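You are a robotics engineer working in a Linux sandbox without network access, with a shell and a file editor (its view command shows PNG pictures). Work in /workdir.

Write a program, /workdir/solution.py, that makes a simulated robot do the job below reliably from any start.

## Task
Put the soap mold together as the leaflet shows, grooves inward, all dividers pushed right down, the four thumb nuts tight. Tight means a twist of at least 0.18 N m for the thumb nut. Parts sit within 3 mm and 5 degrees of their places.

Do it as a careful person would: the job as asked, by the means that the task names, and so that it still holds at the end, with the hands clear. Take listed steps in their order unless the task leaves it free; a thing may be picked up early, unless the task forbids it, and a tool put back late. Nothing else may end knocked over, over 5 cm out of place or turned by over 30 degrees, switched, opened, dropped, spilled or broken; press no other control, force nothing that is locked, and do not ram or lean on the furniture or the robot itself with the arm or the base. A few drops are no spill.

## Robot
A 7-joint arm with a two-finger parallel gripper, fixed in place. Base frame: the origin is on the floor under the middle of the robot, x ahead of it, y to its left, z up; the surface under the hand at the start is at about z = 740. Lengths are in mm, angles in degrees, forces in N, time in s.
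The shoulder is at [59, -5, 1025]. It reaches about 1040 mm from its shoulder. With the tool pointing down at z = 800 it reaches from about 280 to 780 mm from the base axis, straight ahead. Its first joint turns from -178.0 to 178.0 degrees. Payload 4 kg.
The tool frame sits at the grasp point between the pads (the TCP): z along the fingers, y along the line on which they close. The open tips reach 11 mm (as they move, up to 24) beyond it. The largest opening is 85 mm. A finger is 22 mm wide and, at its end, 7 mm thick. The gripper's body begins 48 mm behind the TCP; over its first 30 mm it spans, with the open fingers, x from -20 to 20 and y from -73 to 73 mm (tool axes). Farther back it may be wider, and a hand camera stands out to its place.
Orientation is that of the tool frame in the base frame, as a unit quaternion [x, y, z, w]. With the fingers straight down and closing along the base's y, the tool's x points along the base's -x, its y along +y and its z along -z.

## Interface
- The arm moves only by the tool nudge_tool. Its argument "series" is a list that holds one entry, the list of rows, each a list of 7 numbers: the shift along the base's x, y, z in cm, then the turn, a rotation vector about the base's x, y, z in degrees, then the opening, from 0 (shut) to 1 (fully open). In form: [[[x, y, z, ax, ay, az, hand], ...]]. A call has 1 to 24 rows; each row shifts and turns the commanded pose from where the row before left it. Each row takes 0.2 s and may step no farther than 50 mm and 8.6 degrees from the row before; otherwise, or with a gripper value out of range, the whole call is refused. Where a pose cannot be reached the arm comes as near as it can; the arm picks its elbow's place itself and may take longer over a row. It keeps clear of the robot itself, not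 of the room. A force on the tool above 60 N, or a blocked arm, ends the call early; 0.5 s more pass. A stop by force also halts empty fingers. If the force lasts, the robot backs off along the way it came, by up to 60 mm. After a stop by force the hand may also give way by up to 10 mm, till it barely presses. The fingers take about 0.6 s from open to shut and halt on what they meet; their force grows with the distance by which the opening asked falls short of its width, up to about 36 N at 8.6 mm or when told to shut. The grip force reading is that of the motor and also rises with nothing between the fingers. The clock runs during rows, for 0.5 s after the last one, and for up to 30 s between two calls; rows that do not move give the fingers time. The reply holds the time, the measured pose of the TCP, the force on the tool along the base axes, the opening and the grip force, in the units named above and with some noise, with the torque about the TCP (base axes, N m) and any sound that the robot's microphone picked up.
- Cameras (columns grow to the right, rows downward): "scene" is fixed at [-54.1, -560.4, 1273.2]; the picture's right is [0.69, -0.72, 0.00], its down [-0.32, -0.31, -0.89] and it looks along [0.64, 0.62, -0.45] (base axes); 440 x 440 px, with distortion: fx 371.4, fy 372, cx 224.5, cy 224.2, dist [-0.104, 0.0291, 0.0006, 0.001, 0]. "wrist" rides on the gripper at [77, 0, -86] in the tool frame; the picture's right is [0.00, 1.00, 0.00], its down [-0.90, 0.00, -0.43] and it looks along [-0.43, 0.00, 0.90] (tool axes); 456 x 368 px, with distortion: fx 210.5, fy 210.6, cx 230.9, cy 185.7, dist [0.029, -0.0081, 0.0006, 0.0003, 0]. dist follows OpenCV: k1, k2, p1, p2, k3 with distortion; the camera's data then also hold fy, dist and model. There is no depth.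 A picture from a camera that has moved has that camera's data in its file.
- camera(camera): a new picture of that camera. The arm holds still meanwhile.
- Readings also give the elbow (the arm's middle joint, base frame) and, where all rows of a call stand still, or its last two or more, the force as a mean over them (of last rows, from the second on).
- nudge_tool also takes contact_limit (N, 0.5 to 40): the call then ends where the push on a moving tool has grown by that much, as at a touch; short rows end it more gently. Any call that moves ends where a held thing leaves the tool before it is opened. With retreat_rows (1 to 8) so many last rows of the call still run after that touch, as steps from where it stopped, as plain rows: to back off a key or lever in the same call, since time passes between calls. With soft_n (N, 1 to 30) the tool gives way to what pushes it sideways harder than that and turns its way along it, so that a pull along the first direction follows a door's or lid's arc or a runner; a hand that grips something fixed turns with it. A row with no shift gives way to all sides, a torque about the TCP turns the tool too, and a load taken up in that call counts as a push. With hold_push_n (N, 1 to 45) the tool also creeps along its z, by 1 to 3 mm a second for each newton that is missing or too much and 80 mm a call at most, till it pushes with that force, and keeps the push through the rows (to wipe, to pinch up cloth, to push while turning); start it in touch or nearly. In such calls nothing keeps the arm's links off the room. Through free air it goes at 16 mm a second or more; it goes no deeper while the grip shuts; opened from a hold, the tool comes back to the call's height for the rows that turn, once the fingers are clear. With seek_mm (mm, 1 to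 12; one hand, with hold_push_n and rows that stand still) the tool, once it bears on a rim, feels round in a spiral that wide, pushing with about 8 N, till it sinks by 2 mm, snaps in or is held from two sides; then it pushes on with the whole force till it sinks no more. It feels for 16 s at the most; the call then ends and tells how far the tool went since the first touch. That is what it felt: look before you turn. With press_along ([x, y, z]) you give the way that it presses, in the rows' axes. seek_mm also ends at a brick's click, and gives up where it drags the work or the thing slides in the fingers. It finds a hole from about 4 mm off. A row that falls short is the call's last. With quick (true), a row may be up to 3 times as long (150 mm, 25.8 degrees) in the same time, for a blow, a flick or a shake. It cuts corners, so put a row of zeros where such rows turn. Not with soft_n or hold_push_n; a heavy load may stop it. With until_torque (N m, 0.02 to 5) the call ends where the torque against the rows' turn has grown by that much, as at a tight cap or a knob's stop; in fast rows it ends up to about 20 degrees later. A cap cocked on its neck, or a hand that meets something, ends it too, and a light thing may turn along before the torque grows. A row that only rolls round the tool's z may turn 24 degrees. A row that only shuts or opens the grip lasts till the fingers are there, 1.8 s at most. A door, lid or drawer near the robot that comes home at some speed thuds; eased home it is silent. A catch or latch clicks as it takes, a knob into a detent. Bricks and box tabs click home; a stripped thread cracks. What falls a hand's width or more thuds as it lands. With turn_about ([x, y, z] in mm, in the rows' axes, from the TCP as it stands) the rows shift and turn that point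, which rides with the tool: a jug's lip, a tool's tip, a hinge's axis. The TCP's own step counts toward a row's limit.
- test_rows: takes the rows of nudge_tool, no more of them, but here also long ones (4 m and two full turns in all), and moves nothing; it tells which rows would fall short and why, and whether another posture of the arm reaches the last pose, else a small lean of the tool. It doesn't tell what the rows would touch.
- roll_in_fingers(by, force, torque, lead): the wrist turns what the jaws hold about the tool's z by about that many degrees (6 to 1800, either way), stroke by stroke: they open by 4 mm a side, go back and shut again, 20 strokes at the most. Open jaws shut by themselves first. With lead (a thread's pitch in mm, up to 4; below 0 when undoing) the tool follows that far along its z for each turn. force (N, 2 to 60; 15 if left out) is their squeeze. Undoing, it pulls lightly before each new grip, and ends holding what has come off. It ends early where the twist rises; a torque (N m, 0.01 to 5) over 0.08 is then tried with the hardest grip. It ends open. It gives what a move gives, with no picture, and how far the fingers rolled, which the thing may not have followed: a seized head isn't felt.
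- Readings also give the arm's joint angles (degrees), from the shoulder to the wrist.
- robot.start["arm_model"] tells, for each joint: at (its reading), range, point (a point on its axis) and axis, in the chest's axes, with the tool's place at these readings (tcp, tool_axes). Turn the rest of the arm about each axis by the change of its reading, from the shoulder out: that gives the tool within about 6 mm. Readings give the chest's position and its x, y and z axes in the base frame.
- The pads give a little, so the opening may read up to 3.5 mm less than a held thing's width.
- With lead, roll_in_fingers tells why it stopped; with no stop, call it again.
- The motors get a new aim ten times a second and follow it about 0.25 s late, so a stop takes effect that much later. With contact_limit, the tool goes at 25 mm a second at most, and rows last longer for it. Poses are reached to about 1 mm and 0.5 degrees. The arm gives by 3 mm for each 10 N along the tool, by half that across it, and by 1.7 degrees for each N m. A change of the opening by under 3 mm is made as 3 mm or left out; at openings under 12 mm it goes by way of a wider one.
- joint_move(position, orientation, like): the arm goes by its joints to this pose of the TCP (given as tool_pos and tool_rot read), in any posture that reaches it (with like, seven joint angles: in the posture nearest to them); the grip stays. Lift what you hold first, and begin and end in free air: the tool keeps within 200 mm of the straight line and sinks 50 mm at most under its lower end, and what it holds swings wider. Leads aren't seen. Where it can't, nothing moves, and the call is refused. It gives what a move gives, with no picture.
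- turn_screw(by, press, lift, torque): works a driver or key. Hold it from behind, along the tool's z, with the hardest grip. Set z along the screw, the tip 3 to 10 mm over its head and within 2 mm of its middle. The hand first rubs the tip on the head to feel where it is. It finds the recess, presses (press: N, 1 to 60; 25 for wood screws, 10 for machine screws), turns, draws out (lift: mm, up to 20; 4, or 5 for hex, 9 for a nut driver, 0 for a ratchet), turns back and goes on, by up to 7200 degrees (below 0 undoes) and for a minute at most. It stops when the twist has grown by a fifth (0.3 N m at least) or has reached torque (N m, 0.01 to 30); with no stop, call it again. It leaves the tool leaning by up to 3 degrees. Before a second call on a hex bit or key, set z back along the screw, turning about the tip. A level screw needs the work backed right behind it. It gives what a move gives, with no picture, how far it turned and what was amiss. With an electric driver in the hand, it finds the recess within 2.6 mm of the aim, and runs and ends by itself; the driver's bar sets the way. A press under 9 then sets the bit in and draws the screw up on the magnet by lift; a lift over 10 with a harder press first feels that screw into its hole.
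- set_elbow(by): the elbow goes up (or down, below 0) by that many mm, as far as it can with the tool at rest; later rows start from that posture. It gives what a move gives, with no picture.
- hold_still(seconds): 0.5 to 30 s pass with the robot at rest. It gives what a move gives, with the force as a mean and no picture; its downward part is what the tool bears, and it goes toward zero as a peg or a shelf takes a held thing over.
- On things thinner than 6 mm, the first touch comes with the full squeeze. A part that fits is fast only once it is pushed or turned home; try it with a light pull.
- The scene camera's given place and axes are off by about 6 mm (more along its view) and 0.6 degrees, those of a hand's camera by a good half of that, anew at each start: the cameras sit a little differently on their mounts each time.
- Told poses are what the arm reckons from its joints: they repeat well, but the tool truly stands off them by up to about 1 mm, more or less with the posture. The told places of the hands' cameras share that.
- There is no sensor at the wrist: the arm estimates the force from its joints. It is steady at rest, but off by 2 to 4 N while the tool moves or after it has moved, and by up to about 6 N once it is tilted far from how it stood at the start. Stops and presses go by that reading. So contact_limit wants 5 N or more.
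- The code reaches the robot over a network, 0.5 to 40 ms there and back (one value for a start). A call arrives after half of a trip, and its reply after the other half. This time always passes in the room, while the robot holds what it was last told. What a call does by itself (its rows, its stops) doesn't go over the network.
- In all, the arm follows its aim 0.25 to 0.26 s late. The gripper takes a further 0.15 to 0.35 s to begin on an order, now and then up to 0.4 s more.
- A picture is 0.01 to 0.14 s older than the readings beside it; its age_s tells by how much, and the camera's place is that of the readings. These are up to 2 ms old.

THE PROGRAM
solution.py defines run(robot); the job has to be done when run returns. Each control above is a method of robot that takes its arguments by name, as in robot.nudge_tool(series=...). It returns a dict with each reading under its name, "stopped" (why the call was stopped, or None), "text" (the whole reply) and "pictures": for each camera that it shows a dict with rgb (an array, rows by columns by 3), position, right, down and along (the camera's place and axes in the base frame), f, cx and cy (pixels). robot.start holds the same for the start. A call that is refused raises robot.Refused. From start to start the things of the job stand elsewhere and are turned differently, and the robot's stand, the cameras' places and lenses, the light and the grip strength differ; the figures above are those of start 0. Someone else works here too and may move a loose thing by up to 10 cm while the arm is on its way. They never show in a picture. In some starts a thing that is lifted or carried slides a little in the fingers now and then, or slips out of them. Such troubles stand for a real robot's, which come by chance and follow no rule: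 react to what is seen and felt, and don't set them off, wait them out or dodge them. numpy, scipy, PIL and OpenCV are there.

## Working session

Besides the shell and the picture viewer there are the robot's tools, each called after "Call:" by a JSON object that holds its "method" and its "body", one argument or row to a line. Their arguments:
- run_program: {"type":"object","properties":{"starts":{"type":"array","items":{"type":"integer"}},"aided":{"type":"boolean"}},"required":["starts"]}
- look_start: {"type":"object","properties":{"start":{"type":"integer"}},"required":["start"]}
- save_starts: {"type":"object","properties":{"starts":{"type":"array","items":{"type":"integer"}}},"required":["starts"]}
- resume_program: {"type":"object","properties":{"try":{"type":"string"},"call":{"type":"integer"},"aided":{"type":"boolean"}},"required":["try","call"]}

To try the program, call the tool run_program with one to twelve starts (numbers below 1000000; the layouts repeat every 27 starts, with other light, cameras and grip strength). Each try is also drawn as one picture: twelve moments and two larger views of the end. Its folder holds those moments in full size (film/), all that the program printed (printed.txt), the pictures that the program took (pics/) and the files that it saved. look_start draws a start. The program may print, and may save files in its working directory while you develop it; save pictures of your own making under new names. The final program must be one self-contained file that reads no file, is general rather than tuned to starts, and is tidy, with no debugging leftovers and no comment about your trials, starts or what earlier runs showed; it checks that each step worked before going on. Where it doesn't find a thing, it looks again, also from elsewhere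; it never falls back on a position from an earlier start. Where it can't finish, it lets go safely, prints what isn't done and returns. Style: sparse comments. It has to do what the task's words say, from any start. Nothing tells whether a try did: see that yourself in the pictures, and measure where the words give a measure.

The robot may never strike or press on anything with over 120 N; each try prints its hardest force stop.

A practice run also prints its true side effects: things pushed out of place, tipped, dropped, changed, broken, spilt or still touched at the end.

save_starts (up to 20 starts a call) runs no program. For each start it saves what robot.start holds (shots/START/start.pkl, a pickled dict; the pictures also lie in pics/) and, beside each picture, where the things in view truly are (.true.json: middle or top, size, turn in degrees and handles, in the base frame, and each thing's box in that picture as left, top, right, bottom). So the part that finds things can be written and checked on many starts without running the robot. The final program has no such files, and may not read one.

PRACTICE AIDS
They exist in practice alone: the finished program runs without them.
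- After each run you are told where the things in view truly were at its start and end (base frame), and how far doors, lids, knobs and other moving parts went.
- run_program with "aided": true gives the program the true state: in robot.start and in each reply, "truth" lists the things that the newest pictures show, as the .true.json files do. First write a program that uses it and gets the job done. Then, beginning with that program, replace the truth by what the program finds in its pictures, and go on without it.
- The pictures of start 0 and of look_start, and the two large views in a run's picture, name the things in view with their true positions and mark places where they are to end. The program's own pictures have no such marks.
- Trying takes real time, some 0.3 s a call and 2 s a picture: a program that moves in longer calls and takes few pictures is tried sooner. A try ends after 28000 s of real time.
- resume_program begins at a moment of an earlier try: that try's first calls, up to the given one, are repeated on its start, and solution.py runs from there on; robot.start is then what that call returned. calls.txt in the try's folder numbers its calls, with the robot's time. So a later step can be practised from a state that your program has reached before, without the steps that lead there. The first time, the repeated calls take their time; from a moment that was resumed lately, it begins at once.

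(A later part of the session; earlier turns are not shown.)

```bash
cd /workdir && cat dev/e5.py dev/dbg.py dev/mk.sh dev/last.sh dev/mont.py dev/pk.py dev/draw.py; cat runs/009_start22/printed.txt
```

```text
FLIP=flat(0,0,0,180)
class X:
  def __init__(s,robot):
    s.a=a=Arm(robot);s.W=truth_parts(robot.start['truth']);s.base=[p for p in s.W if p.shape is BASE][0];s.placed=[]
    b=s.base.T[:3,3]*[1,1,0]
    if abs(wrap(yaw_of(s.base.T)+90))>90: s.base.T=s.base.T@FLIP
    a.unfold(aim(b+[-30,0,920]));V=[a.look()]
    for p,sd in [([0,0,900],100),([-50,-80,900],20),([0,0,900],-100),([-50,80,900],0)]:
        a.move(aim(b+p,sd));V.append(a.look())
    fit(V,[s.base],(20,20,.3,.2,.2,10),s.W,reaches=(10,7,4,3,2,1.5,1.5),mount_error=(4,4,4,.5,.5,.5));show(s.base);print(untwist(inv(CAMERA)@a.mount))
    s.base.T=flat(*s.base.T[:3,3],yaw_of(s.base.T))
  def over(s,T,z=900):
    a=s.a;up=lambda T:shifted(T,Z*max(0,z-T[2,3]))
    a.move(up(a.aimed),up(T),T)
  def measure(s):
    a=s.a;B=s.base.T;V=[]
    for p,sd in [([0,-15,135],90),([0,0,135],0),([0,0,135],180)]:
        s.over(aim(apply(B,p),yaw_of(B)+sd));V.append(a.look())
    fit(V,[s.base]+s.placed,[(5,5,.3,.1,.1,2)]+[(2,2,2,.5,.5,1)]*len(s.placed),s.W)
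    for p in s.placed:
        q=Part(p.shape,inv(s.base.T)@p.T);q.support,q.seen,q.spread=p.support,p.seen,p.spread;show(q,'   rel')
    show(s.base)
  def pick(s,part,flip,off,lean,depth=26,margin=16):
    a=s.a;sh=part.shape
    G=(FLIP if flip else np.eye(4))@aim([off,0,sh.height+tip_length(sh.width)-depth],0,lean)
    a.asked=85;s.over(shifted(part.T@G,Z*75));V=[a.look()]
    a.move(shifted(part.T@G,Z*35));V.append(a.look())
    fit(V,[part],UPRIGHT,s.W);show(part,'found')
    a.grip(sh.width+margin);goal=part.T@G
    a.move(shifted(goal,Z*30),goal,step=15);rep(a,'at grasp',goal)
    a.grip(0);rep(a,'gripped',goal)
    v=a.look();held=inv(v.hand)@part.T;print('expected',untwist(held@G))
    s.inhand(v,part,inv(G),G)
    a.slide(Z*20,step=10);rep(a,'lifted')
    return G
  def inhand(s,v,part,held,G):
    part.T=v.hand@held;fit([v],[part],(5,1,3,.1,3,.5),view_error=np.zeros(6));h=inv(v.hand)@part.T
    print('   inhand',untwist(inv(h@G)),'sup %.2f/%d'%(part.support,part.seen),part.spread);return h
  def insert(s,part,G,goal,rim,drop=0):
    a=s.a;H=shifted(goal,Z*(rim+3));held=inv(G)
    s.over(H@G,max(900,(H@G)[2,3]+25))
    for k in range(5):
        v=a.look();part.T=v.hand@held
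        fit([v],[s.base]+s.placed,np.zeros(6),[part],view_error=np.array([1.5,1.5,.5,.05,.05,.3]));print('   viewfix',difference(v.told_hand,v.hand),[round(p.support,2) for p in [s.base]+s.placed])
        s.inhand(v,part,held,G)
        part.T=v.hand@held;fit([v],[part],(5,1,.3,.1,.2,.5),view_error=np.zeros(6));held=inv(v.hand)@part.T
        e=untwist(inv(H)@part.T);print('  hover err',e)
        if abs(e[0])<.35 and abs(e[1])+abs(np.radians(e[5]))*part.shape.length/2<.4: break
        d=difference(v.hand,H@inv(held));d[2]+=(-1)**k*.7;a.rows([d])
    rep(a,'hover',a.aimed)
    for k in range(4):
        a.slide(-Z*1.75,step=1);rep(a,'probe',a.aimed)
    lag=a.T[2,3]-a.aimed[2,3]
    if lag>1.3:
        x,y=goal[:3,0],goal[:3,1]
        for r in(.8,1.4,2):
            pts=[np.r_[r*(x*np.cos(t)+y*np.sin(t)),0,0,r*.35*np.sin(2*t+r*3)] for t in np.arange(1,9)*np.pi/4]
            pts=[np.zeros(6)]+pts+[np.zeros(6)]
            a.rows([q-p for p,q in zip(pts,pts[1:])]);rep(a,'wiggle',a.aimed)
            lag=a.T[2,3]-a.aimed[2,3]
            if lag<1.3: break
        else: a.look();raise Trouble('blocked')
    rest=rim+3-7
    for k in range(4):
        a.slide(-Z*rest/4,step=3);rep(a,'down',a.aimed)
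        if a.T[2,3]-a.aimed[2,3]>4: break
    for k in range(3): a.slide(-Z*2);rep(a,'press',a.aimed)
    v=a.look();s.inhand(v,part,held,G);print('  z over seat',part.T[2,3]-goal[2,3])
    a.slide(Z*(a.T[2,3]-a.aimed[2,3]-1));a.grip(part.shape.width+14);rep(a,'open',a.aimed);a.slide(Z*50,step=20);a.asked=85
    part.T=goal;s.placed.append(part)
def run(robot):
    s=X(robot);a=s.a
    of=lambda sh:sorted([p for p in s.W if p.shape is sh],key=lambda p:abs(p.T[1,3]-s.base.T[1,3]))
    def flipof(p,side=0): return abs(wrap(yaw_of(p.T)-side))>90
    for p,y,yw in zip(of(SIDE),(-1,1),(0,180)):
        G=s.pick(p,flipof(p),35,5)
        s.insert(p,G,s.base.T@flat(0,y*(STUD_Y+.3),BASE_H,yw),STUD_TOP-BASE_H);s.measure()
    def through(pts,like):
        a_,b_=pts;c=(a_+b_)/2;yw=heading(b_-a_)
        if abs(wrap(yw-yaw_of(like)))>90: yw+=180
        return flat(c[0],c[1],like[2,3],yw)
    def nearest(parts,local,T): return [min(apply(q.T,local),key=lambda w:norm(w-T[:3,3])) for q in parts]
    sides=s.placed[:2]
    for p,x,yw in zip(of(END),(-1,1),(-90,90)):
        G=s.pick(p,flipof(p),0,15)
        T=s.base.T@flat(x*END_X,0,BASE_H,yw)
        s.insert(p,G,through(nearest(sides,[(END_X,5,0),(-END_X,5,0)],T),T),WALL_H);s.measure()
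    ends=s.placed[2:4]
    for p,y in zip(of(LONG),(-1,1)):
        G=s.pick(p,flipof(p),0,0)
        T=s.base.T@flat(0,y*LONG_Y,BASE_H,0)
        s.insert(p,G,through(nearest(ends,[(LONG_Y,1.5,0),(-LONG_Y,1.5,0)],T),T),WALL_H);s.measure()
    longs=s.placed[4:6]
    for p,x in zip(of(CROSS),(0,-1,1)):
        G=s.pick(p,flipof(p),0,0)
        T=s.base.T@flat(x*CROSS_X,0,BASE_H,90)
        s.insert(p,G,through(nearest(longs,[(c*CROSS_X,0,0) for c in(-1,0,1)],T),T),WALL_H);s.measure()

import pickle,time
np.set_printoptions(precision=2,suppress=True,linewidth=220)
def show(p,tag=''):
    R=turn(-Z*yaw_of(p.T))@p.T[:3,:3]
    print(tag,p.shape.name,p.T[:3,3],'yaw %.2f'%yaw_of(p.T),'rp',rotvec(R)[:2],'sup %.2f/%d'%(p.support,p.seen),'sd',p.spread)
def rep(a,tag,goal=None):
    r=a.reading
    e='' if goal is None else 'err %s %s'%(a.T[:3,3]-goal[:3,3],rotvec(a.T[:3,:3]@goal[:3,:3].T))
    print(tag,'t',r['time_s'],a.T[:3,3],e,'F',r['contact_force'],r['ft_torque'],'w',r['grip_width'],r['gripper_force'],r['stopped'] or '',r.get('sound',''))
SH={'mold base':BASE,'grooved side':SIDE,'mold end':END,'long divider':LONG,'cross divider':CROSS,'clamp batten':BATTEN,'thumb nut':NUT}
def truth_parts(tr):
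    out=[]
    for t in tr:
        if t['name'] in SH:
            s=SH[t['name']];c=t['centre']
            out.append(Part(s,flat(c[0],c[1],t['foot_top_z'][0] if t['tilt']==0 else c[2]-s.height/2,t['yaw']+(90 if s is BATTEN else 0))))
    return out
#!/bin/bash
cd /workdir; cat src/[0-8]*.py dev/dbg.py "$@" > solution.py; python3 -m py_compile solution.py
#!/bin/bash
cd /workdir; ls -d runs/* | sort -V | tail -${1:-1}
import sys,glob
from PIL import Image
def mont(files,out,cols=3,scale=1.0,rot=False):
    ims=[Image.open(f).convert('RGB') for f in files]
    if rot: ims=[im.rotate(180) for im in ims]
    ims=[im.resize((int(im.width*scale),int(im.height*scale)),Image.LANCZOS) for im in ims]
    w=max(i.width for i in ims);h=max(i.height for i in ims)
    W=Image.new('RGB',(w*min(cols,len(ims)),h*((len(ims)+cols-1)//cols)))
    for i,im in enumerate(ims): W.paste(im,((i%cols)*w,(i//cols)*h))
    W.save(out)
if __name__=='__main__':
    mont(sys.argv[5:],sys.argv[1],int(sys.argv[2]),float(sys.argv[3]),sys.argv[4]=='1')
import sys,pickle,numpy as np
from PIL import Image,ImageDraw
def load(f):
    r=pickle.load(open(f,'rb')); p=dict(list(r['pictures'].values())[0]); p['reading']=r.get('reading'); return p
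def sheet(ims,out,cols=3,scale=1.0,labels=None,crop=None):
    ims=[Image.fromarray(np.asarray(i).astype(np.uint8)) for i in ims]
    if crop: ims=[i.crop(crop) for i in ims]
    ims=[im.resize((int(im.width*scale),int(im.height*scale)),Image.BICUBIC) for im in ims]
    w=max(i.width for i in ims);h=max(i.height for i in ims)
    W=Image.new('RGB',(w*min(cols,len(ims)),h*((len(ims)+cols-1)//cols)))
    for i,im in enumerate(ims):
        if labels: ImageDraw.Draw(im).text((3,3),str(labels[i]),fill=(255,0,255))
        W.paste(im,((i%cols)*w,(i//cols)*h))
    W.save(out)
if __name__=='__main__':
    run,out,cols,scale=sys.argv[1:5]
    sheet([load('%s/p_%s.pkl'%(run,n))['rgb'] for n in sys.argv[5:]],out,int(cols),float(scale),sys.argv[5:])
np.set_printoptions(precision=2,suppress=True,linewidth=200)
def show(p,tag=''):
    R=turn(-Z*yaw_of(p.T))@p.T[:3,:3]
    print(tag,p.shape.name,p.T[:3,3],'yaw %.2f'%yaw_of(p.T),'rp',rotvec(R)[:2],'sup %.2f/%d'%(p.support,p.seen),'sd',p.spread)
def overlay(v,parts,k=2,scene=None):
    im=cv2.resize(np.clip(255*(v.rgb/255)**.8,0,255).astype(np.uint8),None,fx=k,fy=k,interpolation=cv2.INTER_CUBIC)
    for p in parts:
        _,_,uv,n=v.outline(p,scene or parts)
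        if not len(uv): continue
        o,s=v.edges(uv,n,1.5)
        for q,a,b in zip(uv,o,s):
            cv2.circle(im,tuple(int(x) for x in np.round(((q+.5)*k-.5)*16)),16,(0,255,0) if abs(a)<.75 and b>.8 else (255,0,255),-1,cv2.LINE_AA,4)
    return im
 base [598.93  95.21 749.01] yaw -89.85 rp [-0.25 -0.08] sup 0.63/1485 sd [0.17 0.17 0.3  0.05 0.04 0.16]
[-1.27  2.11  2.81 -0.52  0.16 -0.05]
found side [564.24 295.49 747.  ] yaw -179.91 rp [-0.17 -0.  ] sup 0.93/264 sd [0.24 0.25 0.4  0.16 0.16 0.04]
at grasp t 27.9 [599.5 295.5 790. ] err [0.26 0.08 0.4 ] [-0.16  0.07 -0.2 ] F [1.0, 0.3, -0.4] [0.05, 0.06, 0.06] w 36.4 0.0  
gripped t 29.0 [599.4 295.7 790. ] err [0.16 0.28 0.4 ] [-0.16  0.07 -0.2 ] F [0.7, 0.9, -0.7] [-0.01, 0.06, 0.04] w 20.0 43.6  
expected [ 0.84 -0.52  0.45  0.25  0.21 -0.15]
   inhand [-0.88  0.05 -0.86 -0.02 -0.29  0.09] sup 0.82/68 [0.24 0.14 0.61 0.1  0.36 0.07]
lifted t 30.0 [599.8 295.4 810. ]  F [0.3, -0.2, -4.2] [0.12, -0.2, -0.08] w 20.0 43.7  
   viewfix [-0.5   0.48  0.17  0.02 -0.   -0.04] [np.float64(0.53)]
   inhand [-0.52 -0.23 -0.24 -0.05 -0.77  0.24] sup 0.96/67 [0.22 0.14 0.59 0.1  0.33 0.06]
  hover err [ 0.2   0.19  0.57 -0.34  0.15 -0.03]
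hover t 34.3 [507.6 130.  883.2] err [1.06 0.03 0.59] [ 0.11  0.25 -0.38] F [0.6, -0.9, -0.7] [0.23, 0.05, -0.05] w 20.0 43.7  
probe t 35.3 [507.5 130.2 880.8] err [ 0.96  0.23 -0.06] [ 0.02 -0.   -0.07] F [1.4, -1.1, -0.7] [0.28, 0.16, 0.09] w 20.0 43.8  
probe t 36.3 [507.9 130.3 879. ] err [ 1.36  0.33 -0.11] [ 0.02 -0.   -0.07] F [1.3, -0.6, 0.0] [0.19, 0.1, 0.09] w 20.0 43.9  
probe t 37.2 [507.7 130.2 877.9] err [1.16 0.23 0.54] [ 0.02 -0.   -0.07] F [1.5, -0.5, -0.4] [0.13, 0.15, 0.07] w 20.0 44.2  
probe t 38.1 [507.7 130.6 875.6] err [ 1.16  0.63 -0.01] [-0.06  0.08 -0.07] F [1.8, -0.9, 0.3] [0.19, 0.23, 0.07] w 20.0 43.2  
down t 39.9 [507.8 130.  858.9] err [ 1.26  0.03 -0.21] [-0.06  0.08 -0.07] F [0.4, 0.0, -0.3] [0.1, 0.09, 0.21] w 20.0 43.5  
down t 41.6 [507.3 130.  842.4] err [ 0.76  0.03 -0.21] [ 0.02 -0.   -0.07] F [1.4, -0.4, -1.1] [0.24, 0.2, 0.27] w 20.0 43.8  
down t 43.3 [507.6 130.3 825.6] err [ 1.06  0.33 -0.51] [ 0.02 -0.   -0.07] F [0.4, -1.9, -1.5] [0.47, 0.07, 0.09] w 20.0 43.4  
down t 45.1 [507.1 130.7 808.4] err [ 0.56  0.73 -1.21] [-0.14 -0.   -0.07] F [0.0, 0.0, -1.1] [0.04, 0.02, -0.05] w 20.0 43.9  
press t 45.8 [507.4 130.7 808.1] err [0.86 0.73 0.49] [-0.14 -0.01  0.09] F [-0.7, -0.5, 3.0] [0.53, 0.1, 0.08] w 20.0 43.9  
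press t 46.5 [507.4 130.7 808.1] err [0.86 0.73 2.49] [-0.14 -0.   -0.07] F [-1.5, -0.4, 8.0] [-0.14, 0.2, -0.14] w 20.0 44.3  
press t 47.3 [507.4 130.7 808.1] err [0.86 0.73 4.49] [-0.14 -0.   -0.07] F [-1.7, -0.6, 9.9] [-0.03, 0.24, -0.15] w 20.0 43.3  
   inhand [-0.62 -0.26  0.66 -0.08 -0.58  0.28] sup 0.83/64 [0.27 0.16 0.67 0.1  0.44 0.08]
  z over seat -0.9726787095432883
open t 49.6 [507.4 130.7 808.1] err [0.86 0.73 1.  ] [-0.14 -0.   -0.07] F [0.2, -0.3, 0.8] [0.11, 0.07, -0.07] w 34.0 0.0  
   rel side [ -0.24 -92.79  17.61] yaw 0.09 rp [ 0.43 -0.11] sup 0.91/397 sd [0.2  0.2  0.19 0.14 0.08 0.05]
 base [599.33  94.95 748.63] yaw -89.82 rp [-0.1  -0.02] sup 0.71/783 sd [0.18 0.18 0.15 0.05 0.04 0.03]
found side [564.28 350.35 747.32] yaw 0.08 rp [-0.04 -0.01] sup 0.95/262 sd [0.25 0.25 0.42 0.14 0.16 0.04]
at grasp t 72.2 [599.1 350.4 788.5] err [-0.17 -0.03 -1.43] [ 0.03 -0.03  0.15] F [0.7, -1.2, 0.2] [0.27, 0.11, 0.04] w 35.6 0.0  
gripped t 73.4 [599.1 350.5 788.7] err [-0.17  0.07 -1.23] [ 0.03 -0.03  0.15] F [0.8, -0.6, 0.0] [0.26, 0.11, 0.03] w 20.0 44.0  
expected [ 1.39 -0.52 -0.97  0.03  0.03  0.14]
   inhand [-1.38 -0.15  1.8  -0.    0.28 -0.24] sup 0.88/65 [0.26 0.15 0.69 0.09 0.37 0.07]
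lifted t 74.3 [599.4 350.5 809.1]  F [0.6, -0.6, -3.0] [0.24, -0.07, -0.16] w 20.0 43.8  
   viewfix [ 1.15  0.41  0.68  0.02  0.01 -0.04] [np.float64(0.98), np.float64(0.94)]
   inhand [-1.35 -0.18  1.58  0.01  0.03 -0.14] sup 0.98/65 [0.16 0.15 0.44 0.09 0.23 0.07]
  hover err [ 0.97 -0.04  1.11 -0.02 -0.29 -0.25]
   viewfix [ 1.34  0.18  0.59  0.02  0.01 -0.04] [np.float64(0.89), np.float64(0.92)]
   inhand [-1.41 -0.2   1.63 -0.01  0.08 -0.13] sup 0.95/65 [0.16 0.16 0.44 0.09 0.23 0.07]
  hover err [ 0.7   0.45 -0.64 -0.07 -0.09  0.2 ]
   viewfix [ 1.18  0.36  0.51  0.01  0.   -0.02] [np.float64(0.96), np.float64(0.93)]
   inhand [-1.42 -0.18  1.65 -0.03  0.09 -0.14] sup 0.97/65 [0.16 0.15 0.44 0.09 0.23 0.07]
  hover err [-0.3  -0.06 -0.02 -0.02 -0.15  0.14]
   viewfix [ 1.26  0.3   0.38  0.02 -0.   -0.  ] [np.float64(0.84), np.float64(0.9)]
   inhand [-1.42 -0.17  1.58 -0.06  0.09 -0.14] sup 0.91/65 [0.16 0.16 0.44 0.09 0.23 0.07]
  hover err [-0.28  1.31  0.34  0.19  0.51 -0.38]
   viewfix [ 1.03  0.42  0.37  0.02  0.   -0.02] [np.float64(0.99), np.float64(0.92)]
   inhand [-1.38 -0.17  1.6  -0.08  0.01 -0.13] sup 0.91/65 [0.16 0.15 0.44 0.09 0.23 0.07]
  hover err [-0.22 -1.11 -0.34  0.04 -0.35  0.1 ]
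hover t 83.1 [691.9 129.8 881.3] err [-0.08  0.16 -0.77] [ 0.01 -0.07  0.03] F [1.4, -0.5, -1.7] [0.16, 0.15, -0.02] w 20.0 44.1  
probe t 84.1 [691.7 130.6 879.6] err [-0.28  0.96 -0.72] [0.01 0.09 0.04] F [0.7, -0.8, -2.1] [0.32, -0.06, -0.01] w 20.0 43.8  
probe t 85.0 [692.  130.6 877.5] err [ 0.02  0.96 -1.07] [0.01 0.09 0.04] F [0.5, -0.3, -1.3] [0.24, 0.02, -0.08] w 20.0 43.5  
probe t 85.9 [691.2 129.9 876. ] err [-0.78  0.26 -0.82] [0.01 0.09 0.04] F [0.9, -0.7, -1.7] [0.36, 0.1, 0.14] w 20.0 43.7  
probe t 86.9 [691.7 130.1 873.3] err [-0.28  0.46 -1.77] [0.01 0.09 0.04] F [0.5, -0.7, -0.8] [0.3, 0.05, 0.05] w 20.0 43.4  
down t 88.6 [691.7 130.4 857.3] err [-0.28  0.76 -1.27] [0.01 0.09 0.04] F [0.9, -1.3, -0.3] [0.34, 0.13, 0.1] w 20.0 44.0  
down t 90.3 [691.6 130.2 840.2] err [-0.38  0.56 -1.87] [0.01 0.09 0.04] F [0.7, -0.9, -0.8] [0.27, -0.06, 0.05] w 20.0 44.2  
down t 92.1 [691.6 130.3 823.3] err [-0.38  0.66 -2.27] [-0.08  0.01  0.03] F [-0.6, -0.6, -0.2] [0.13, -0.19, 0.01] w 20.0 44.0  
down t 93.8 [691.6 130.4 807.2] err [-0.38  0.76 -1.87] [0.17 0.09 0.04] F [0.4, -0.8, 1.5] [0.45, 0.02, 0.11] w 20.0 43.7  
press t 94.5 [691.9 130.4 806.8] err [-0.08  0.76 -0.27] [ 0.33 -0.07  0.03] F [0.2, -1.3, 4.1] [0.52, 0.02, 0.14] w 20.0 44.0  
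press t 95.3 [691.9 130.4 806.8] err [-0.08  0.76  1.73] [0.25 0.01 0.03] F [-1.1, -1.5, 6.3] [0.5, 0.05, 0.1] w 20.0 43.1  
press t 96.0 [691.9 130.4 806.8] err [-0.08  0.76  3.73] [0.25 0.01 0.03] F [-2.4, -1.8, 9.6] [0.41, 0.1, 0.09] w 20.0 43.5  
   inhand [-1.15 -0.26  2.94 -0.14  1.15  0.13] sup 0.83/65 [0.34 0.16 0.89 0.09 0.48 0.08]
  z over seat 1.8682868089721296
open t 98.8 [691.9 130.4 806.9] err [-0.08  0.76  1.1 ] [0.25 0.01 0.03] F [0.8, -0.6, 1.6] [0.26, 0.01, 0.14] w 34.0 0.1  
< truncated lines 226-245 >
... [-3.77  0.08  2.62 -0.11  0.94 -0.04] sup 0.83/58 [0.54 0.11 1.   0.1  0.87 0.13]
  hover err [ 0.33 -0.77  0.43  0.1  -0.37  0.17]
   viewfix [ 0.4   0.6   0.12  0.04 -0.   -0.12] [np.float64(0.96), np.float64(0.0), np.float64(0.72)]
   inhand [-3.91  0.11  2.86 -0.13  0.96 -0.05] sup 0.78/58 [0.54 0.11 0.99 0.1  0.88 0.13]
  hover err [-0.26  0.23 -0.04  0.22  0.31  0.13]
hover t 130.7 [597.6 210.7 858. ] err [-1.33  0.22 -2.24] [ 0.01 -0.12  0.28] F [0.9, -0.4, -0.1] [0.34, 0.04, -0.13] w 10.0 43.5  
probe t 131.6 [597.9 210.8 855.6] err [-1.03  0.32 -2.89] [ 0.01 -0.12  0.28] F [1.7, -0.8, 0.6] [0.21, 0.26, -0.03] w 10.0 44.0  
probe t 132.6 [597.7 210.7 854.3] err [-1.23  0.22 -2.44] [ 0.01 -0.12  0.28] F [1.5, -0.5, 0.7] [0.16, 0.24, 0.0] w 10.0 43.6  
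probe t 133.5 [597.8 210.8 852.1] err [-1.13  0.32 -2.89] [ 0.01 -0.12  0.28] F [1.8, -0.5, 0.6] [0.21, 0.17, 0.01] w 10.0 44.2  
probe t 134.4 [597.8 211.  851.5] err [-1.13  0.52 -1.74] [ 0.01 -0.24  0.28] F [1.6, -0.4, 1.6] [0.33, 0.27, -0.08] w 10.0 44.0  
down t 135.8 [597.3 210.6 840.1] err [-1.63  0.12 -2.89] [-0.1  -0.01  0.26] F [0.3, -0.3, -0.5] [0.17, 0.03, 0.03] w 10.0 43.2  
down t 137.1 [597.6 210.4 830.1] err [-1.33 -0.08 -2.64] [-0.1  -0.01  0.26] F [0.1, -0.6, 1.1] [0.17, 0.08, 0.08] w 10.0 44.2  
down t 138.4 [597.7 210.3 819. ] err [-1.23 -0.18 -3.49] [-0.2  -0.01  0.14] F [-0.2, -1.3, 0.7] [0.35, 0.06, 0.09] w 10.0 44.2  
down t 139.8 [597.4 210.9 809.2] err [-1.53  0.42 -3.04] [-0.1  -0.01  0.26] F [0.2, -0.2, 0.7] [0.2, 0.01, 0.03] w 10.0 43.7  
press t 140.5 [597.7 211.1 807.4] err [-1.23  0.62 -2.84] [-0.2   0.12  0.13] F [0.4, -0.1, 3.1] [0.22, 0.27, 0.05] w 10.0 43.5  
press t 141.2 [597.8 211.2 807.3] err [-1.13  0.72 -0.94] [-0.09  0.23  0.15] F [0.6, 0.0, 4.7] [0.2, 0.35, 0.01] w 10.0 43.1  
press t 141.9 [597.8 211.2 807.3] err [-1.13  0.72  1.06] [-0.09  0.23  0.15] F [0.1, -0.2, 9.0] [0.17, 0.51, 0.03] w 10.0 43.7  
   inhand [-2.51 -0.1   0.07 -0.09  1.43 -0.08] sup 0.88/58 [0.58 0.1  1.01 0.1  0.83 0.08]
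  z over seat -1.7745161405771341
open t 144.3 [597.6 211.2 807.2] err [-1.33  0.72  0.9 ] [-0.09 -0.01  0.15] F [0.3, -0.3, 1.3] [0.39, 0.08, 0.0] w 23.6 0.1  
   rel side [  0.46 -92.34  17.32] yaw 0.19 rp [ 0.47 -0.39] sup 0.88/415 sd [0.2  0.2  0.18 0.12 0.07 0.05]
   rel side [-0.76 93.44 17.02] yaw 179.85 rp [-0.06  0.11] sup 0.89/364 sd [0.19 0.19 0.18 0.12 0.07 0.03]
   rel end [-115.86    0.83   17.01] yaw -89.59 rp [-0.25  0.02] sup 0.79/438 sd [0.19 0.24 0.18 0.21 0.1  0.07]
 base [599.16  95.16 749.08] yaw -89.78 rp [0.09 0.04] sup 0.76/521 sd [0.18 0.18 0.16 0.06 0.05 0.03]
found end [563.97 450.15 748.7 ] yaw 0.12 rp [-0.07 -0.07] sup 0.91/230 sd [0.23 0.25 0.26 0.17 0.15 0.05]
at grasp t 165.7 [561.6 450.1 788.4] err [-2.31 -0.1  -3.25] [0.03 0.14 0.22] F [0.2, -0.3, 0.8] [0.15, 0.07, 0.01] w 25.6 0.0  
gripped t 167.0 [562.4 450.9 789.5] err [-1.51  0.7  -2.15] [-0.07  0.14  0.09] F [0.7, -1.2, 1.0] [0.52, -0.1, -0.04] w 10.0 43.4  
expected [ 3.35  0.08 -1.61  0.05  0.26  0.25]
   inhand [-2.84 -0.43  0.95 -0.08 -0.67  0.3 ] sup 0.89/62 [0.82 0.11 1.45 0.1  1.27 0.09]
lifted t 168.0 [562.5 450.6 809.6]  F [0.2, -0.9, -0.9] [0.21, -0.07, -0.05] w 10.0 44.1  
   viewfix [ 0.77 -0.75  0.34  0.03 -0.01 -0.1 ] [np.float64(0.79), np.float64(0.0), np.float64(0.79), np.float64(0.0)]
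   inhand [-1.01 -0.2   0.93 -0.05 -0.76  0.11] sup 0.70/61 [1.33 0.13 1.51 0.1  1.73 0.14]
  hover err [-2.28 -0.22 -2.43 -0.11 -0.06  0.34]
   viewfix [ 0.91 -0.79  0.29  0.01 -0.01 -0.03] [np.float64(0.73), np.float64(0.0), np.float64(0.79), np.float64(0.0)]
   inhand [-1.99 -0.37 -0.35  0.01  1.42  0.05] sup 0.79/66 [1.12 0.1  1.71 0.1  1.52 0.09]
  hover err [ 1.01 -0.08 -0.27 -0.16  0.07 -0.  ]
   viewfix [ 0.91 -0.74  0.39  0.01 -0.01 -0.02] [np.float64(0.79), np.float64(0.0), np.float64(0.83), np.float64(0.0)]
   inhand [-2.95 -0.39  1.52 -0.04 -0.25  0.34] sup 0.84/64 [0.85 0.12 1.53 0.1  1.33 0.11]
  hover err [ 0.89 -0.2  -0.6  -0.18  0.09 -0.01]
   viewfix [ 0.53 -0.45  0.21  0.03 -0.   -0.09] [np.float64(0.85), np.float64(0.0), np.float64(0.87), np.float64(0.0)]
   inhand [-2.85 -0.4   1.23 -0.06 -0.53  0.39] sup 0.87/62 [0.82 0.12 1.47 0.1  1.3  0.1 ]
  hover err [-0.6  -0.06  1.46  0.5  -0.07  0.02]
   viewfix [ 0.85 -0.61  0.42  0.   -0.02  0.  ] [np.float64(0.83), np.float64(0.0), np.float64(0.86), np.float64(0.0)]
   inhand [-2.76 -0.39  1.04 -0.01 -0.79  0.4 ] sup 0.87/62 [0.85 0.12 1.5  0.1  1.35 0.1 ]
  hover err [-0.21  0.36 -1.36 -0.21  0.19  0.06]
hover t 176.0 [600.  -19.6 859.1] err [-1.2   0.29 -2.71] [-0.1   0.03  0.26] F [0.4, -0.4, -0.7] [0.1, 0.0, -0.04] w 10.0 43.6  
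probe t 176.9 [599.6 -19.6 857.2] err [-1.6   0.29 -2.86] [-0.1   0.14  0.26] F [0.2, -0.9, 0.6] [0.2, -0.02, -0.03] w 10.0 44.6  
probe t 177.8 [599.6 -19.4 855.7] err [-1.6   0.49 -2.61] [-0.21  0.03  0.24] F [-0.4, -1.2, 0.4] [0.27, 0.02, 0.1] w 10.0 44.2  
probe t 178.8 [599.7 -19.4 853.9] err [-1.5   0.49 -2.66] [-0.21  0.14  0.24] F [-0.2, -1.4, 0.9] [0.28, 0.01, 0.27] w 10.0 44.0  
probe t 179.7 [599.6 -19.3 851.7] err [-1.6   0.59 -3.11] [-0.21  0.03  0.24] F [-1.2, -1.5, 1.5] [0.23, -0.17, 0.11] w 10.0 43.3  
down t 181.0 [598.5 -19.5 845.4] err [-2.7   0.39  0.84] [-0.1  -1.01  0.26] F [-5.5, -0.4, 8.3] [0.14, -0.6, 0.14] w 10.0 43.4  
down t 182.4 [597.9 -19.5 834.9] err [-3.3   0.39  0.59] [-0.1  -0.78  0.26] F [-6.7, 0.0, 8.6] [0.11, -0.47, 0.03] w 10.0 43.3  
down t 183.7 [598.1 -19.4 832.7] err [-3.1   0.49  8.64] [-0.1  -0.89  0.26] F [-10.9, -0.6, 21.9] [0.05, -0.23, -0.05] w 10.0 44.2  
press t 184.4 [598.2 -19.3 832.6] err [-3.    0.59 10.54] [-0.1  -1.01  0.26] F [-12.3, -0.7, 25.4] [0.07, -0.19, -0.07] w 10.0 43.3  
press t 185.2 [598.4 -19.3 832.5] err [-2.8   0.59 12.44] [-0.1  -1.01  0.26] F [-13.6, -0.7, 28.8] [0.07, -0.17, -0.06] w 10.0 43.2  
press t 185.9 [598.5 -19.3 832.3] err [-2.7   0.59 14.24] [-0.1  -1.01  0.26] F [-14.7, -0.6, 32.0] [0.07, -0.11, -0.07] w 10.0 43.7  
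   inhand [-1.67 -0.47  2.91 -0.05 -2.68  0.5 ] sup 0.51/59 [0.93 0.14 1.55 0.1  1.52 0.12]
  z over seat 25.60920445709428
open t 188.3 [598.9 -19.5 832.2] err [-2.3   0.39  0.9 ] [-0.1  -1.12  0.26] F [0.1, -0.1, 1.9] [0.12, 0.0, -0.11] w 23.6 0.0  
   rel side [  1.41 -91.51  17.82] yaw -0.13 rp [ 1.47 -0.03] sup 0.89/426 sd [0.23 0.19 0.19 0.08 0.09 0.06]
   rel side [-0.5  93.36 17.01] yaw 179.90 rp [0.17 0.1 ] sup 0.78/289 sd [0.2  0.2  0.19 0.14 0.09 0.04]
   rel end [-115.71    0.8    17.07] yaw -89.50 rp [-0.28 -0.11] sup 0.80/449 sd [0.19 0.23 0.18 0.2  0.09 0.06]
   rel end [115.11   1.4   18.33] yaw 89.86 rp [-0.15  0.16] sup 0.29/583 sd [0.22 0.19 0.23 0.13 0.14 0.07]
 base [599.48  95.32 749.22] yaw -89.69 rp [0.14 0.03] sup 0.93/316 sd [0.18 0.18 0.16 0.06 0.05 0.03]
found long divider [ 564.65 -104.17  748.52] yaw 0.12 rp [ 0.45 -0.1 ] sup 0.98/439 sd [0.29 0.22 0.34 0.06 0.16 0.03]
at grasp t 210.5 [ 562.5 -103.7  787.6] err [-2.08  0.81 -4.08] [-0.1   0.09 -0.01] F [1.9, -0.8, -0.1] [0.13, 0.12, 0.02] w 20.4 0.1  
gripped t 211.8 [ 562.8 -104.   788. ] err [-1.78  0.51 -3.68] [-0.11  0.09  0.45] F [1.5, -0.4, -0.5] [0.15, 0.22, -0.08] w 4.0 40.2  
expected [ 2.82  0.05 -3.46  0.27  0.19  0.5 ]
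   inhand [-1.6  -0.14  3.4  -0.02 -1.29 -0.1 ] sup 0.92/62 [1.26 0.1  1.73 0.1  1.57 0.07]
lifted t 212.8 [ 562.8 -104.   808.4]  F [0.8, -0.1, -1.9] [0.12, 0.21, -0.04] w 4.0 40.3  
   viewfix [ 0.07 -0.08 -0.05 -0.01  0.01 -0.02] [np.float64(0.93), np.float64(1.0), np.float64(1.0), np.float64(0.0), np.float64(0.59)]
   inhand [-2.63  0.36  4.45 -0.03 -3.72 -0.68] sup 0.79/80 [1.29 0.11 2.13 0.08 1.64 0.09]
  hover err [ 0.17 -2.33 -2.31  0.17 -0.55 -0.11]
   viewfix [-0.2   0.05 -0.09 -0.    0.   -0.01] [np.float64(0.95), np.float64(0.98), np.float64(0.98), np.float64(0.0), np.float64(0.76)]
   inhand [-2.35  0.54  3.48 -0.06 -3.72 -0.76] sup 0.74/80 [1.32 0.11 2.32 0.08 1.7  0.09]
  hover err [ 0.7   0.36  0.14 -0.22  0.29  0.13]
   viewfix [-0.03  0.04 -0.06 -0.    0.01  0.  ] [np.float64(0.9), np.float64(0.95), np.float64(1.0), np.float64(0.0), np.float64(0.71)]
   inhand [-2.7  -0.09  3.74 -0.1  -4.42 -0.25] sup 0.64/80 [1.32 0.11 1.93 0.08 1.62 0.09]
  hover err [-0.02 -0.37 -0.5   0.28  0.1   0.46]
   viewfix [ 0.02  0.34 -0.08 -0.    0.03  0.06] [np.float64(0.97), np.float64(0.98), np.float64(0.92), np.float64(0.0), np.float64(0.74)]
   inhand [-2.55  0.14  4.13 -0.07 -3.79 -0.37] sup 0.78/60 [1.36 0.14 2.2  0.09 1.71 0.11]
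  hover err [-0.43  0.15  0.05 -0.06  0.33 -0.07]
   viewfix [-0.03 -0.08 -0.09 -0.02  0.01  0.01] [np.float64(0.95), np.float64(0.97), np.float64(0.96), np.float64(0.0), np.float64(0.54)]
   inhand [-2.72  0.32  4.18 -0.11 -4.2  -0.41] sup 0.81/58 [1.41 0.14 2.22 0.09 1.77 0.11]
  hover err [-0.64 -0.26 -0.45 -0.24 -0.34 -0.17]
hover t 221.2 [573.7  95.7 858.9] err [-1.23  0.65 -3.17] [-0.17 -0.09  0.11] F [1.5, 0.3, -0.9] [0.03, 0.17, 0.0] w 4.0 40.4  
probe t 222.3 [574.   96.  857.2] err [-0.93  0.95 -3.12] [-0.33 -0.09  0.11] F [1.4, 0.4, 1.3] [-0.19, 0.24, -0.07] w 4.0 40.3  
probe t 223.2 [573.9  96.1 856.6] err [-1.03  1.05 -1.97] [-0.74 -0.17  0.11] F [0.7, 0.6, 3.4] [-0.38, 0.2, -0.11] w 4.0 40.4  
probe t 224.1 [573.7  95.8 855.3] err [-1.23  0.75 -1.52] [-0.82 -0.25  0.11] F [1.3, 1.0, 3.0] [-0.42, 0.16, -0.01] w 4.0 40.7  
probe t 225.1 [573.6  96.  853.5] err [-1.33  0.95 -1.57] [-0.9  -0.17  0.11] F [1.2, 0.6, 3.8] [-0.45, 0.18, 0.07] w 4.0 40.3  
down t 226.4 [573.4  95.6 842.2] err [-1.53  0.55 -2.62] [-0.74 -0.17  0.11] F [1.0, 0.8, 3.2] [-0.26, 0.22, -0.02] w 4.0 40.4  
down t 227.7 [573.7  95.4 835.5] err [-1.23  0.35  0.93] [-0.82 -0.25  0.11] F [-0.9, 1.6, 10.3] [-0.43, 0.33, -0.08] w 4.0 40.2  
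down t 229.1 [574.2  95.7 835.4] err [-0.73  0.65 11.08] [-0.58 -0.33 -0.05] F [-5.5, -0.2, 27.4] [-0.42, 0.45, -0.03] w 4.0 40.6  
press t 229.8 [574.4  95.6 835.5] err [-0.53  0.55 13.18] [-0.58 -0.5   0.11] F [-6.6, 0.8, 31.0] [-0.38, 0.46, -0.04] w 4.0 39.9  
press t 230.5 [574.5  95.6 835.5] err [-0.43  0.55 15.18] [-0.41 -0.5   0.11] F [-8.0, 0.7, 34.6] [-0.4, 0.46, -0.04] w 4.0 40.3  
press t 231.3 [574.6  95.6 835.4] err [-0.33  0.55 17.08] [-0.41 -0.66  0.11] F [-9.3, 0.5, 37.9] [-0.38, 0.47, -0.02] w 4.0 40.7  
   inhand [-13.32   0.19   0.63  -0.13   2.44  -0.24] sup 0.57/61 [2.21 0.12 2.32 0.1  2.67 0.11]
  z over seat 25.280543301157763
open t 233.6 [574.7  95.6 835.5] err [-0.23  0.55  1.1 ] [-0.5  -0.42  0.11] F [1.1, 0.6, 0.5] [0.13, 0.25, -0.03] w 18.0 0.0  
   rel side [  1.63 -91.55  17.9 ] yaw -0.24 rp [1.43 0.1 ] sup 0.87/417 sd [0.22 0.19 0.19 0.09 0.09 0.06]
   rel side [-0.58 93.32 17.12] yaw 179.89 rp [0.24 0.06] sup 0.74/302 sd [0.2  0.2  0.19 0.14 0.09 0.04]
   rel end [-115.67    1.79   17.19] yaw -89.50 rp [ 0.07 -0.24] sup 0.79/376 sd [0.19 0.25 0.19 0.24 0.1  0.06]
   rel end [115.06   1.08  18.42] yaw 89.86 rp [-0.19  0.22] sup 0.26/487 sd [0.21 0.19 0.22 0.14 0.14 0.07]
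   rel long divider [  0.02 -27.58  18.54] yaw -0.48 rp [-0.75  0.1 ] sup 0.23/721 sd [0.22 0.21 0.32 0.17 0.16 0.05]
 base [599.82  95.16 749.19] yaw -89.67 rp [0.11 0.05] sup 0.86/293 sd [0.19 0.18 0.16 0.07 0.06 0.04]
found long divider [ 564.86 -142.14  748.47] yaw 0.13 rp [ 0.25 -0.02] sup 0.98/446 sd [0.3  0.22 0.34 0.06 0.17 0.03]
at grasp t 256.3 [ 563.4 -142.3  787.7] err [-1.44  0.02 -3.93] [-0.25 -0.09  0.21] F [1.2, 0.5, 0.6] [-0.08, 0.22, 0.04] w 20.4 0.2  
gripped t 257.4 [ 563.3 -142.3  787.6] err [-1.54  0.02 -4.03] [-0.25 -0.09  0.21] F [1.1, 0.9, 0.7] [-0.06, 0.08, 0.06] w 4.0 40.3  
expected [ 2.4  -0.65 -3.78  0.29  0.06  0.18]
   inhand [-0.82 -0.21  3.65 -0.03 -1.55  0.01] sup 0.88/59 [1.27 0.11 1.79 0.1  1.6  0.08]
lifted t 258.6 [ 563.9 -142.   808.3]  F [1.0, -0.6, -2.4] [0.19, 0.08, -0.16] w 4.0 40.4  
   viewfix [-0.14  0.73 -0.49  0.    0.    0.22] [np.float64(0.15), np.float64(0.08), np.float64(0.49), np.float64(0.0), np.float64(0.0), np.float64(0.07)]
   inhand [-10.98  -0.04  -2.64   0.01   3.86  -0.02] sup 0.31/45 [1.91 0.15 2.68 0.1  2.29 0.16]
  hover err [ 2.44 -0.91  0.63  0.14 -0.52  0.28]
   viewfix [ 0.23 -0.87 -0.06 -0.   -0.    0.17] [np.float64(0.19), np.float64(0.1), np.float64(0.53), np.float64(0.0), np.float64(0.0), np.float64(0.06)]
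   inhand [-17.9   -0.1   -0.84  -0.08   2.91  -0.28] sup 0.57/101 [2.27 0.07 2.46 0.07 2.73 0.06]
  hover err [ 4.98 -0.76 -0.28  0.03  0.2  -0.28]
   viewfix [ 0.09  0.65 -0.01 -0.01 -0.    0.15] [np.float64(0.31), np.float64(0.13), np.float64(0.54), np.float64(0.0), np.float64(0.0), np.float64(0.03)]
   inhand [-9.75 -0.02  0.03 -0.04  0.32 -0.58] sup 0.41/86 [4.79 0.1  2.99 0.07 2.98 0.08]
  hover err [ 3.8   0.36 -1.34 -0.07  0.75 -0.53]
   viewfix [-0.82  0.94 -0.08 -0.   -0.    0.21] [np.float64(0.19), np.float64(0.13), np.float64(0.66), np.float64(0.0), np.float64(0.0), np.float64(0.06)]
   inhand [-14.63   0.09   0.15  -0.05   1.07  -0.29] sup 0.48/56 [2.5  0.09 2.25 0.1  2.72 0.08]
  hover err [ 3.16  1.22 -0.32  0.26  0.08  0.64]
   viewfix [-0.46  2.21 -0.07  0.   -0.    0.19] [np.float64(0.33), np.float64(0.14), np.float64(0.57), np.float64(0.0), np.float64(0.0), np.float64(0.1)]
   inhand [-14.64   0.02  -0.35  -0.08   0.48  -0.19] sup 0.44/55 [2.69 0.1  2.82 0.1  2.73 0.08]
  hover err [ 0.25 -0.28  0.1  -0.25 -0.21 -0.01]
hover t 266.1 [629.9 110.9 858.8] err [ 0.33  0.43 -0.74] [ 0.26 -0.1   0.29] F [1.4, -1.8, 4.9] [0.68, 0.15, -0.08] w 4.0 40.1  
probe t 267.2 [630.2 110.2 857.7] err [ 0.63 -0.27 -0.09] [ 0.43 -0.1   0.29] F [0.7, -2.4, 6.0] [0.52, 0.11, 0.08] w 4.0 40.0  
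probe t 268.2 [630.  110.5 855.9] err [ 0.43  0.03 -0.14] [ 0.35 -0.19  0.29] F [1.1, -1.9, 5.2] [0.55, 0.05, -0.02] w 4.0 40.7  
probe t 269.1 [629.9 110.4 855.1] err [ 0.33 -0.07  0.81] [ 0.43 -0.1   0.29] F [-0.1, -1.4, 7.2] [0.51, 0.14, 0.03] w 4.0 40.5  
probe t 270.0 [630.  110.5 855.1] err [0.43 0.03 2.56] [ 0.26 -0.1   0.29] F [-1.1, -1.7, 9.5] [0.49, 0.17, 0.04] w 4.0 41.0  
wiggle t 272.4 [629.9 111.  854.7] err [0.33 0.53 2.16] [ 0.35 -0.19  0.29] F [0.4, -0.6, 8.7] [0.36, 0.07, 0.03] w 4.0 40.2  
wiggle t 274.7 [629.8 112.6 854.4] err [0.23 2.13 1.86] [ 0.59 -0.27  0.13] F [-1.0, 0.7, 7.1] [0.48, 0.0, -0.15] w 4.0 40.5  
wiggle t 277.0 [629.1 112.4 854. ] err [-0.47  1.93  1.46] [ 0.51 -0.35  0.13] F [-0.2, 0.3, 7.5] [0.37, 0.11, -0.15] w 4.0 39.7  
Traceback (most recent call last):
  File "solution.py", line 601, in run
    s.insert(p,G,through(nearest(ends,[(LONG_Y,1.5,0),(-LONG_Y,1.5,0)],T),T),WALL_H);s.measure()
    ~~~~~~~~^^^^^^^^^^^^^^^^^^^^^^^^^^^^^^^^^^^^^^^^^^^^^^^^^^^^^^^^^^^^^^^^^^^^^^^^
  File "solution.py", line 571, in insert
    else: a.look();raise Trouble('blocked')
                   ^^^^^^^^^^^^^^^^^^^^^^^^
<run_path>.Trouble: blocked
```

```bash
cd /workdir && ls runs/009_start22 runs/009_start22/film; ls runs/009_start22/pics | wc -l; sed -n 72,100p runs/009_start22/printed.txt
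```

```text
runs/009_start22:
calls.txt
film
film.png
pics
printed.txt
solution.py

runs/009_start22/film:
00_0s.png
01_22s.png
02_40s.png
03_58s.png
04_74s.png
05_90s.png
06_119s.png
07_141s.png
08_172s.png
09_203s.png
10_242s.png
11_277s.png
144
   inhand [-1.68 -0.39  1.47 -0.07 -0.32  0.26] sup 0.73/56 [1.08 0.13 1.53 0.1  1.49 0.11]
lifted t 123.8 [562.4 405.9 809.8]  F [0.6, -1.5, -1.2] [0.3, 0.0, -0.17] w 10.0 44.1  
   viewfix [ 0.43  0.72 -0.05  0.04 -0.   -0.13] [np.float64(0.97), np.float64(0.0), np.float64(0.67)]
   inhand [-2.65  0.02  0.48  0.01  1.44 -0.22] sup 0.72/58 [0.64 0.13 1.18 0.1  0.91 0.1 ]
  hover err [ 1.25  0.95 -2.35  0.06 -0.11  0.12]
   viewfix [ 0.28  0.43 -0.22  0.03 -0.01 -0.08] [np.float64(0.96), np.float64(0.0), np.float64(0.75)]
   inhand [-3.93  0.1   2.91 -0.07  1.01 -0.03] sup 0.78/58 [0.56 0.11 1.02 0.1  0.9  0.12]
  hover err [-1.14 -0.7   1.18  0.03 -0.12  0.05]
   viewfix [ 0.16  0.43 -0.12  0.02 -0.   -0.07] [np.float64(0.96), np.float64(0.0), np.float64(0.63)]
   inhand [-2.89  0.04  0.89 -0.02  1.31 -0.18] sup 0.74/58 [0.63 0.12 1.16 0.1  0.91 0.11]
  hover err [ 0.22  0.35 -1.11 -0.28  0.23 -0.51]
   viewfix [ 0.42  0.44  0.08  0.03  0.01 -0.12] [np.float64(0.97), np.float64(0.0), np.float64(0.69)]
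   inhand [-3.77  0.08  2.62 -0.11  0.94 -0.04] sup 0.83/58 [0.54 0.11 1.   0.1  0.87 0.13]
  hover err [ 0.33 -0.77  0.43  0.1  -0.37  0.17]
   viewfix [ 0.4   0.6   0.12  0.04 -0.   -0.12] [np.float64(0.96), np.float64(0.0), np.float64(0.72)]
   inhand [-3.91  0.11  2.86 -0.13  0.96 -0.05] sup 0.78/58 [0.54 0.11 0.99 0.1  0.88 0.13]
  hover err [-0.26  0.23 -0.04  0.22  0.31  0.13]
hover t 130.7 [597.6 210.7 858. ] err [-1.33  0.22 -2.24] [ 0.01 -0.12  0.28] F [0.9, -0.4, -0.1] [0.34, 0.04, -0.13] w 10.0 43.5  
probe t 131.6 [597.9 210.8 855.6] err [-1.03  0.32 -2.89] [ 0.01 -0.12  0.28] F [1.7, -0.8, 0.6] [0.21, 0.26, -0.03] w 10.0 44.0  
probe t 132.6 [597.7 210.7 854.3] err [-1.23  0.22 -2.44] [ 0.01 -0.12  0.28] F [1.5, -0.5, 0.7] [0.16, 0.24, 0.0] w 10.0 43.6  
probe t 133.5 [597.8 210.8 852.1] err [-1.13  0.32 -2.89] [ 0.01 -0.12  0.28] F [1.8, -0.5, 0.6] [0.21, 0.17, 0.01] w 10.0 44.2  
probe t 134.4 [597.8 211.  851.5] err [-1.13  0.52 -1.74] [ 0.01 -0.24  0.28] F [1.6, -0.4, 1.6] [0.33, 0.27, -0.08] w 10.0 44.0  
down t 135.8 [597.3 210.6 840.1] err [-1.63  0.12 -2.89] [-0.1  -0.01  0.26] F [0.3, -0.3, -0.5] [0.17, 0.03, 0.03] w 10.0 43.2  
down t 137.1 [597.6 210.4 830.1] err [-1.33 -0.08 -2.64] [-0.1  -0.01  0.26] F [0.1, -0.6, 1.1] [0.17, 0.08, 0.08] w 10.0 44.2  
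down t 138.4 [597.7 210.3 819. ] err [-1.23 -0.18 -3.49] [-0.2  -0.01  0.14] F [-0.2, -1.3, 0.7] [0.35, 0.06, 0.09] w 10.0 44.2  
down t 139.8 [597.4 210.9 809.2] err [-1.53  0.42 -3.04] [-0.1  -0.01  0.26] F [0.2, -0.2, 0.7] [0.2, 0.01, 0.03] w 10.0 43.7  
press t 140.5 [597.7 211.1 807.4] err [-1.23  0.62 -2.84] [-0.2   0.12  0.13] F [0.4, -0.1, 3.1] [0.22, 0.27, 0.05] w 10.0 43.5  
press t 141.2 [597.8 211.2 807.3] err [-1.13  0.72 -0.94] [-0.09  0.23  0.15] F [0.6, 0.0, 4.7] [0.2, 0.35, 0.01] w 10.0 43.1  
press t 141.9 [597.8 211.2 807.3] err [-1.13  0.72  1.06] [-0.09  0.23  0.15] F [0.1, -0.2, 9.0] [0.17, 0.51, 0.03] w 10.0 43.7  
```

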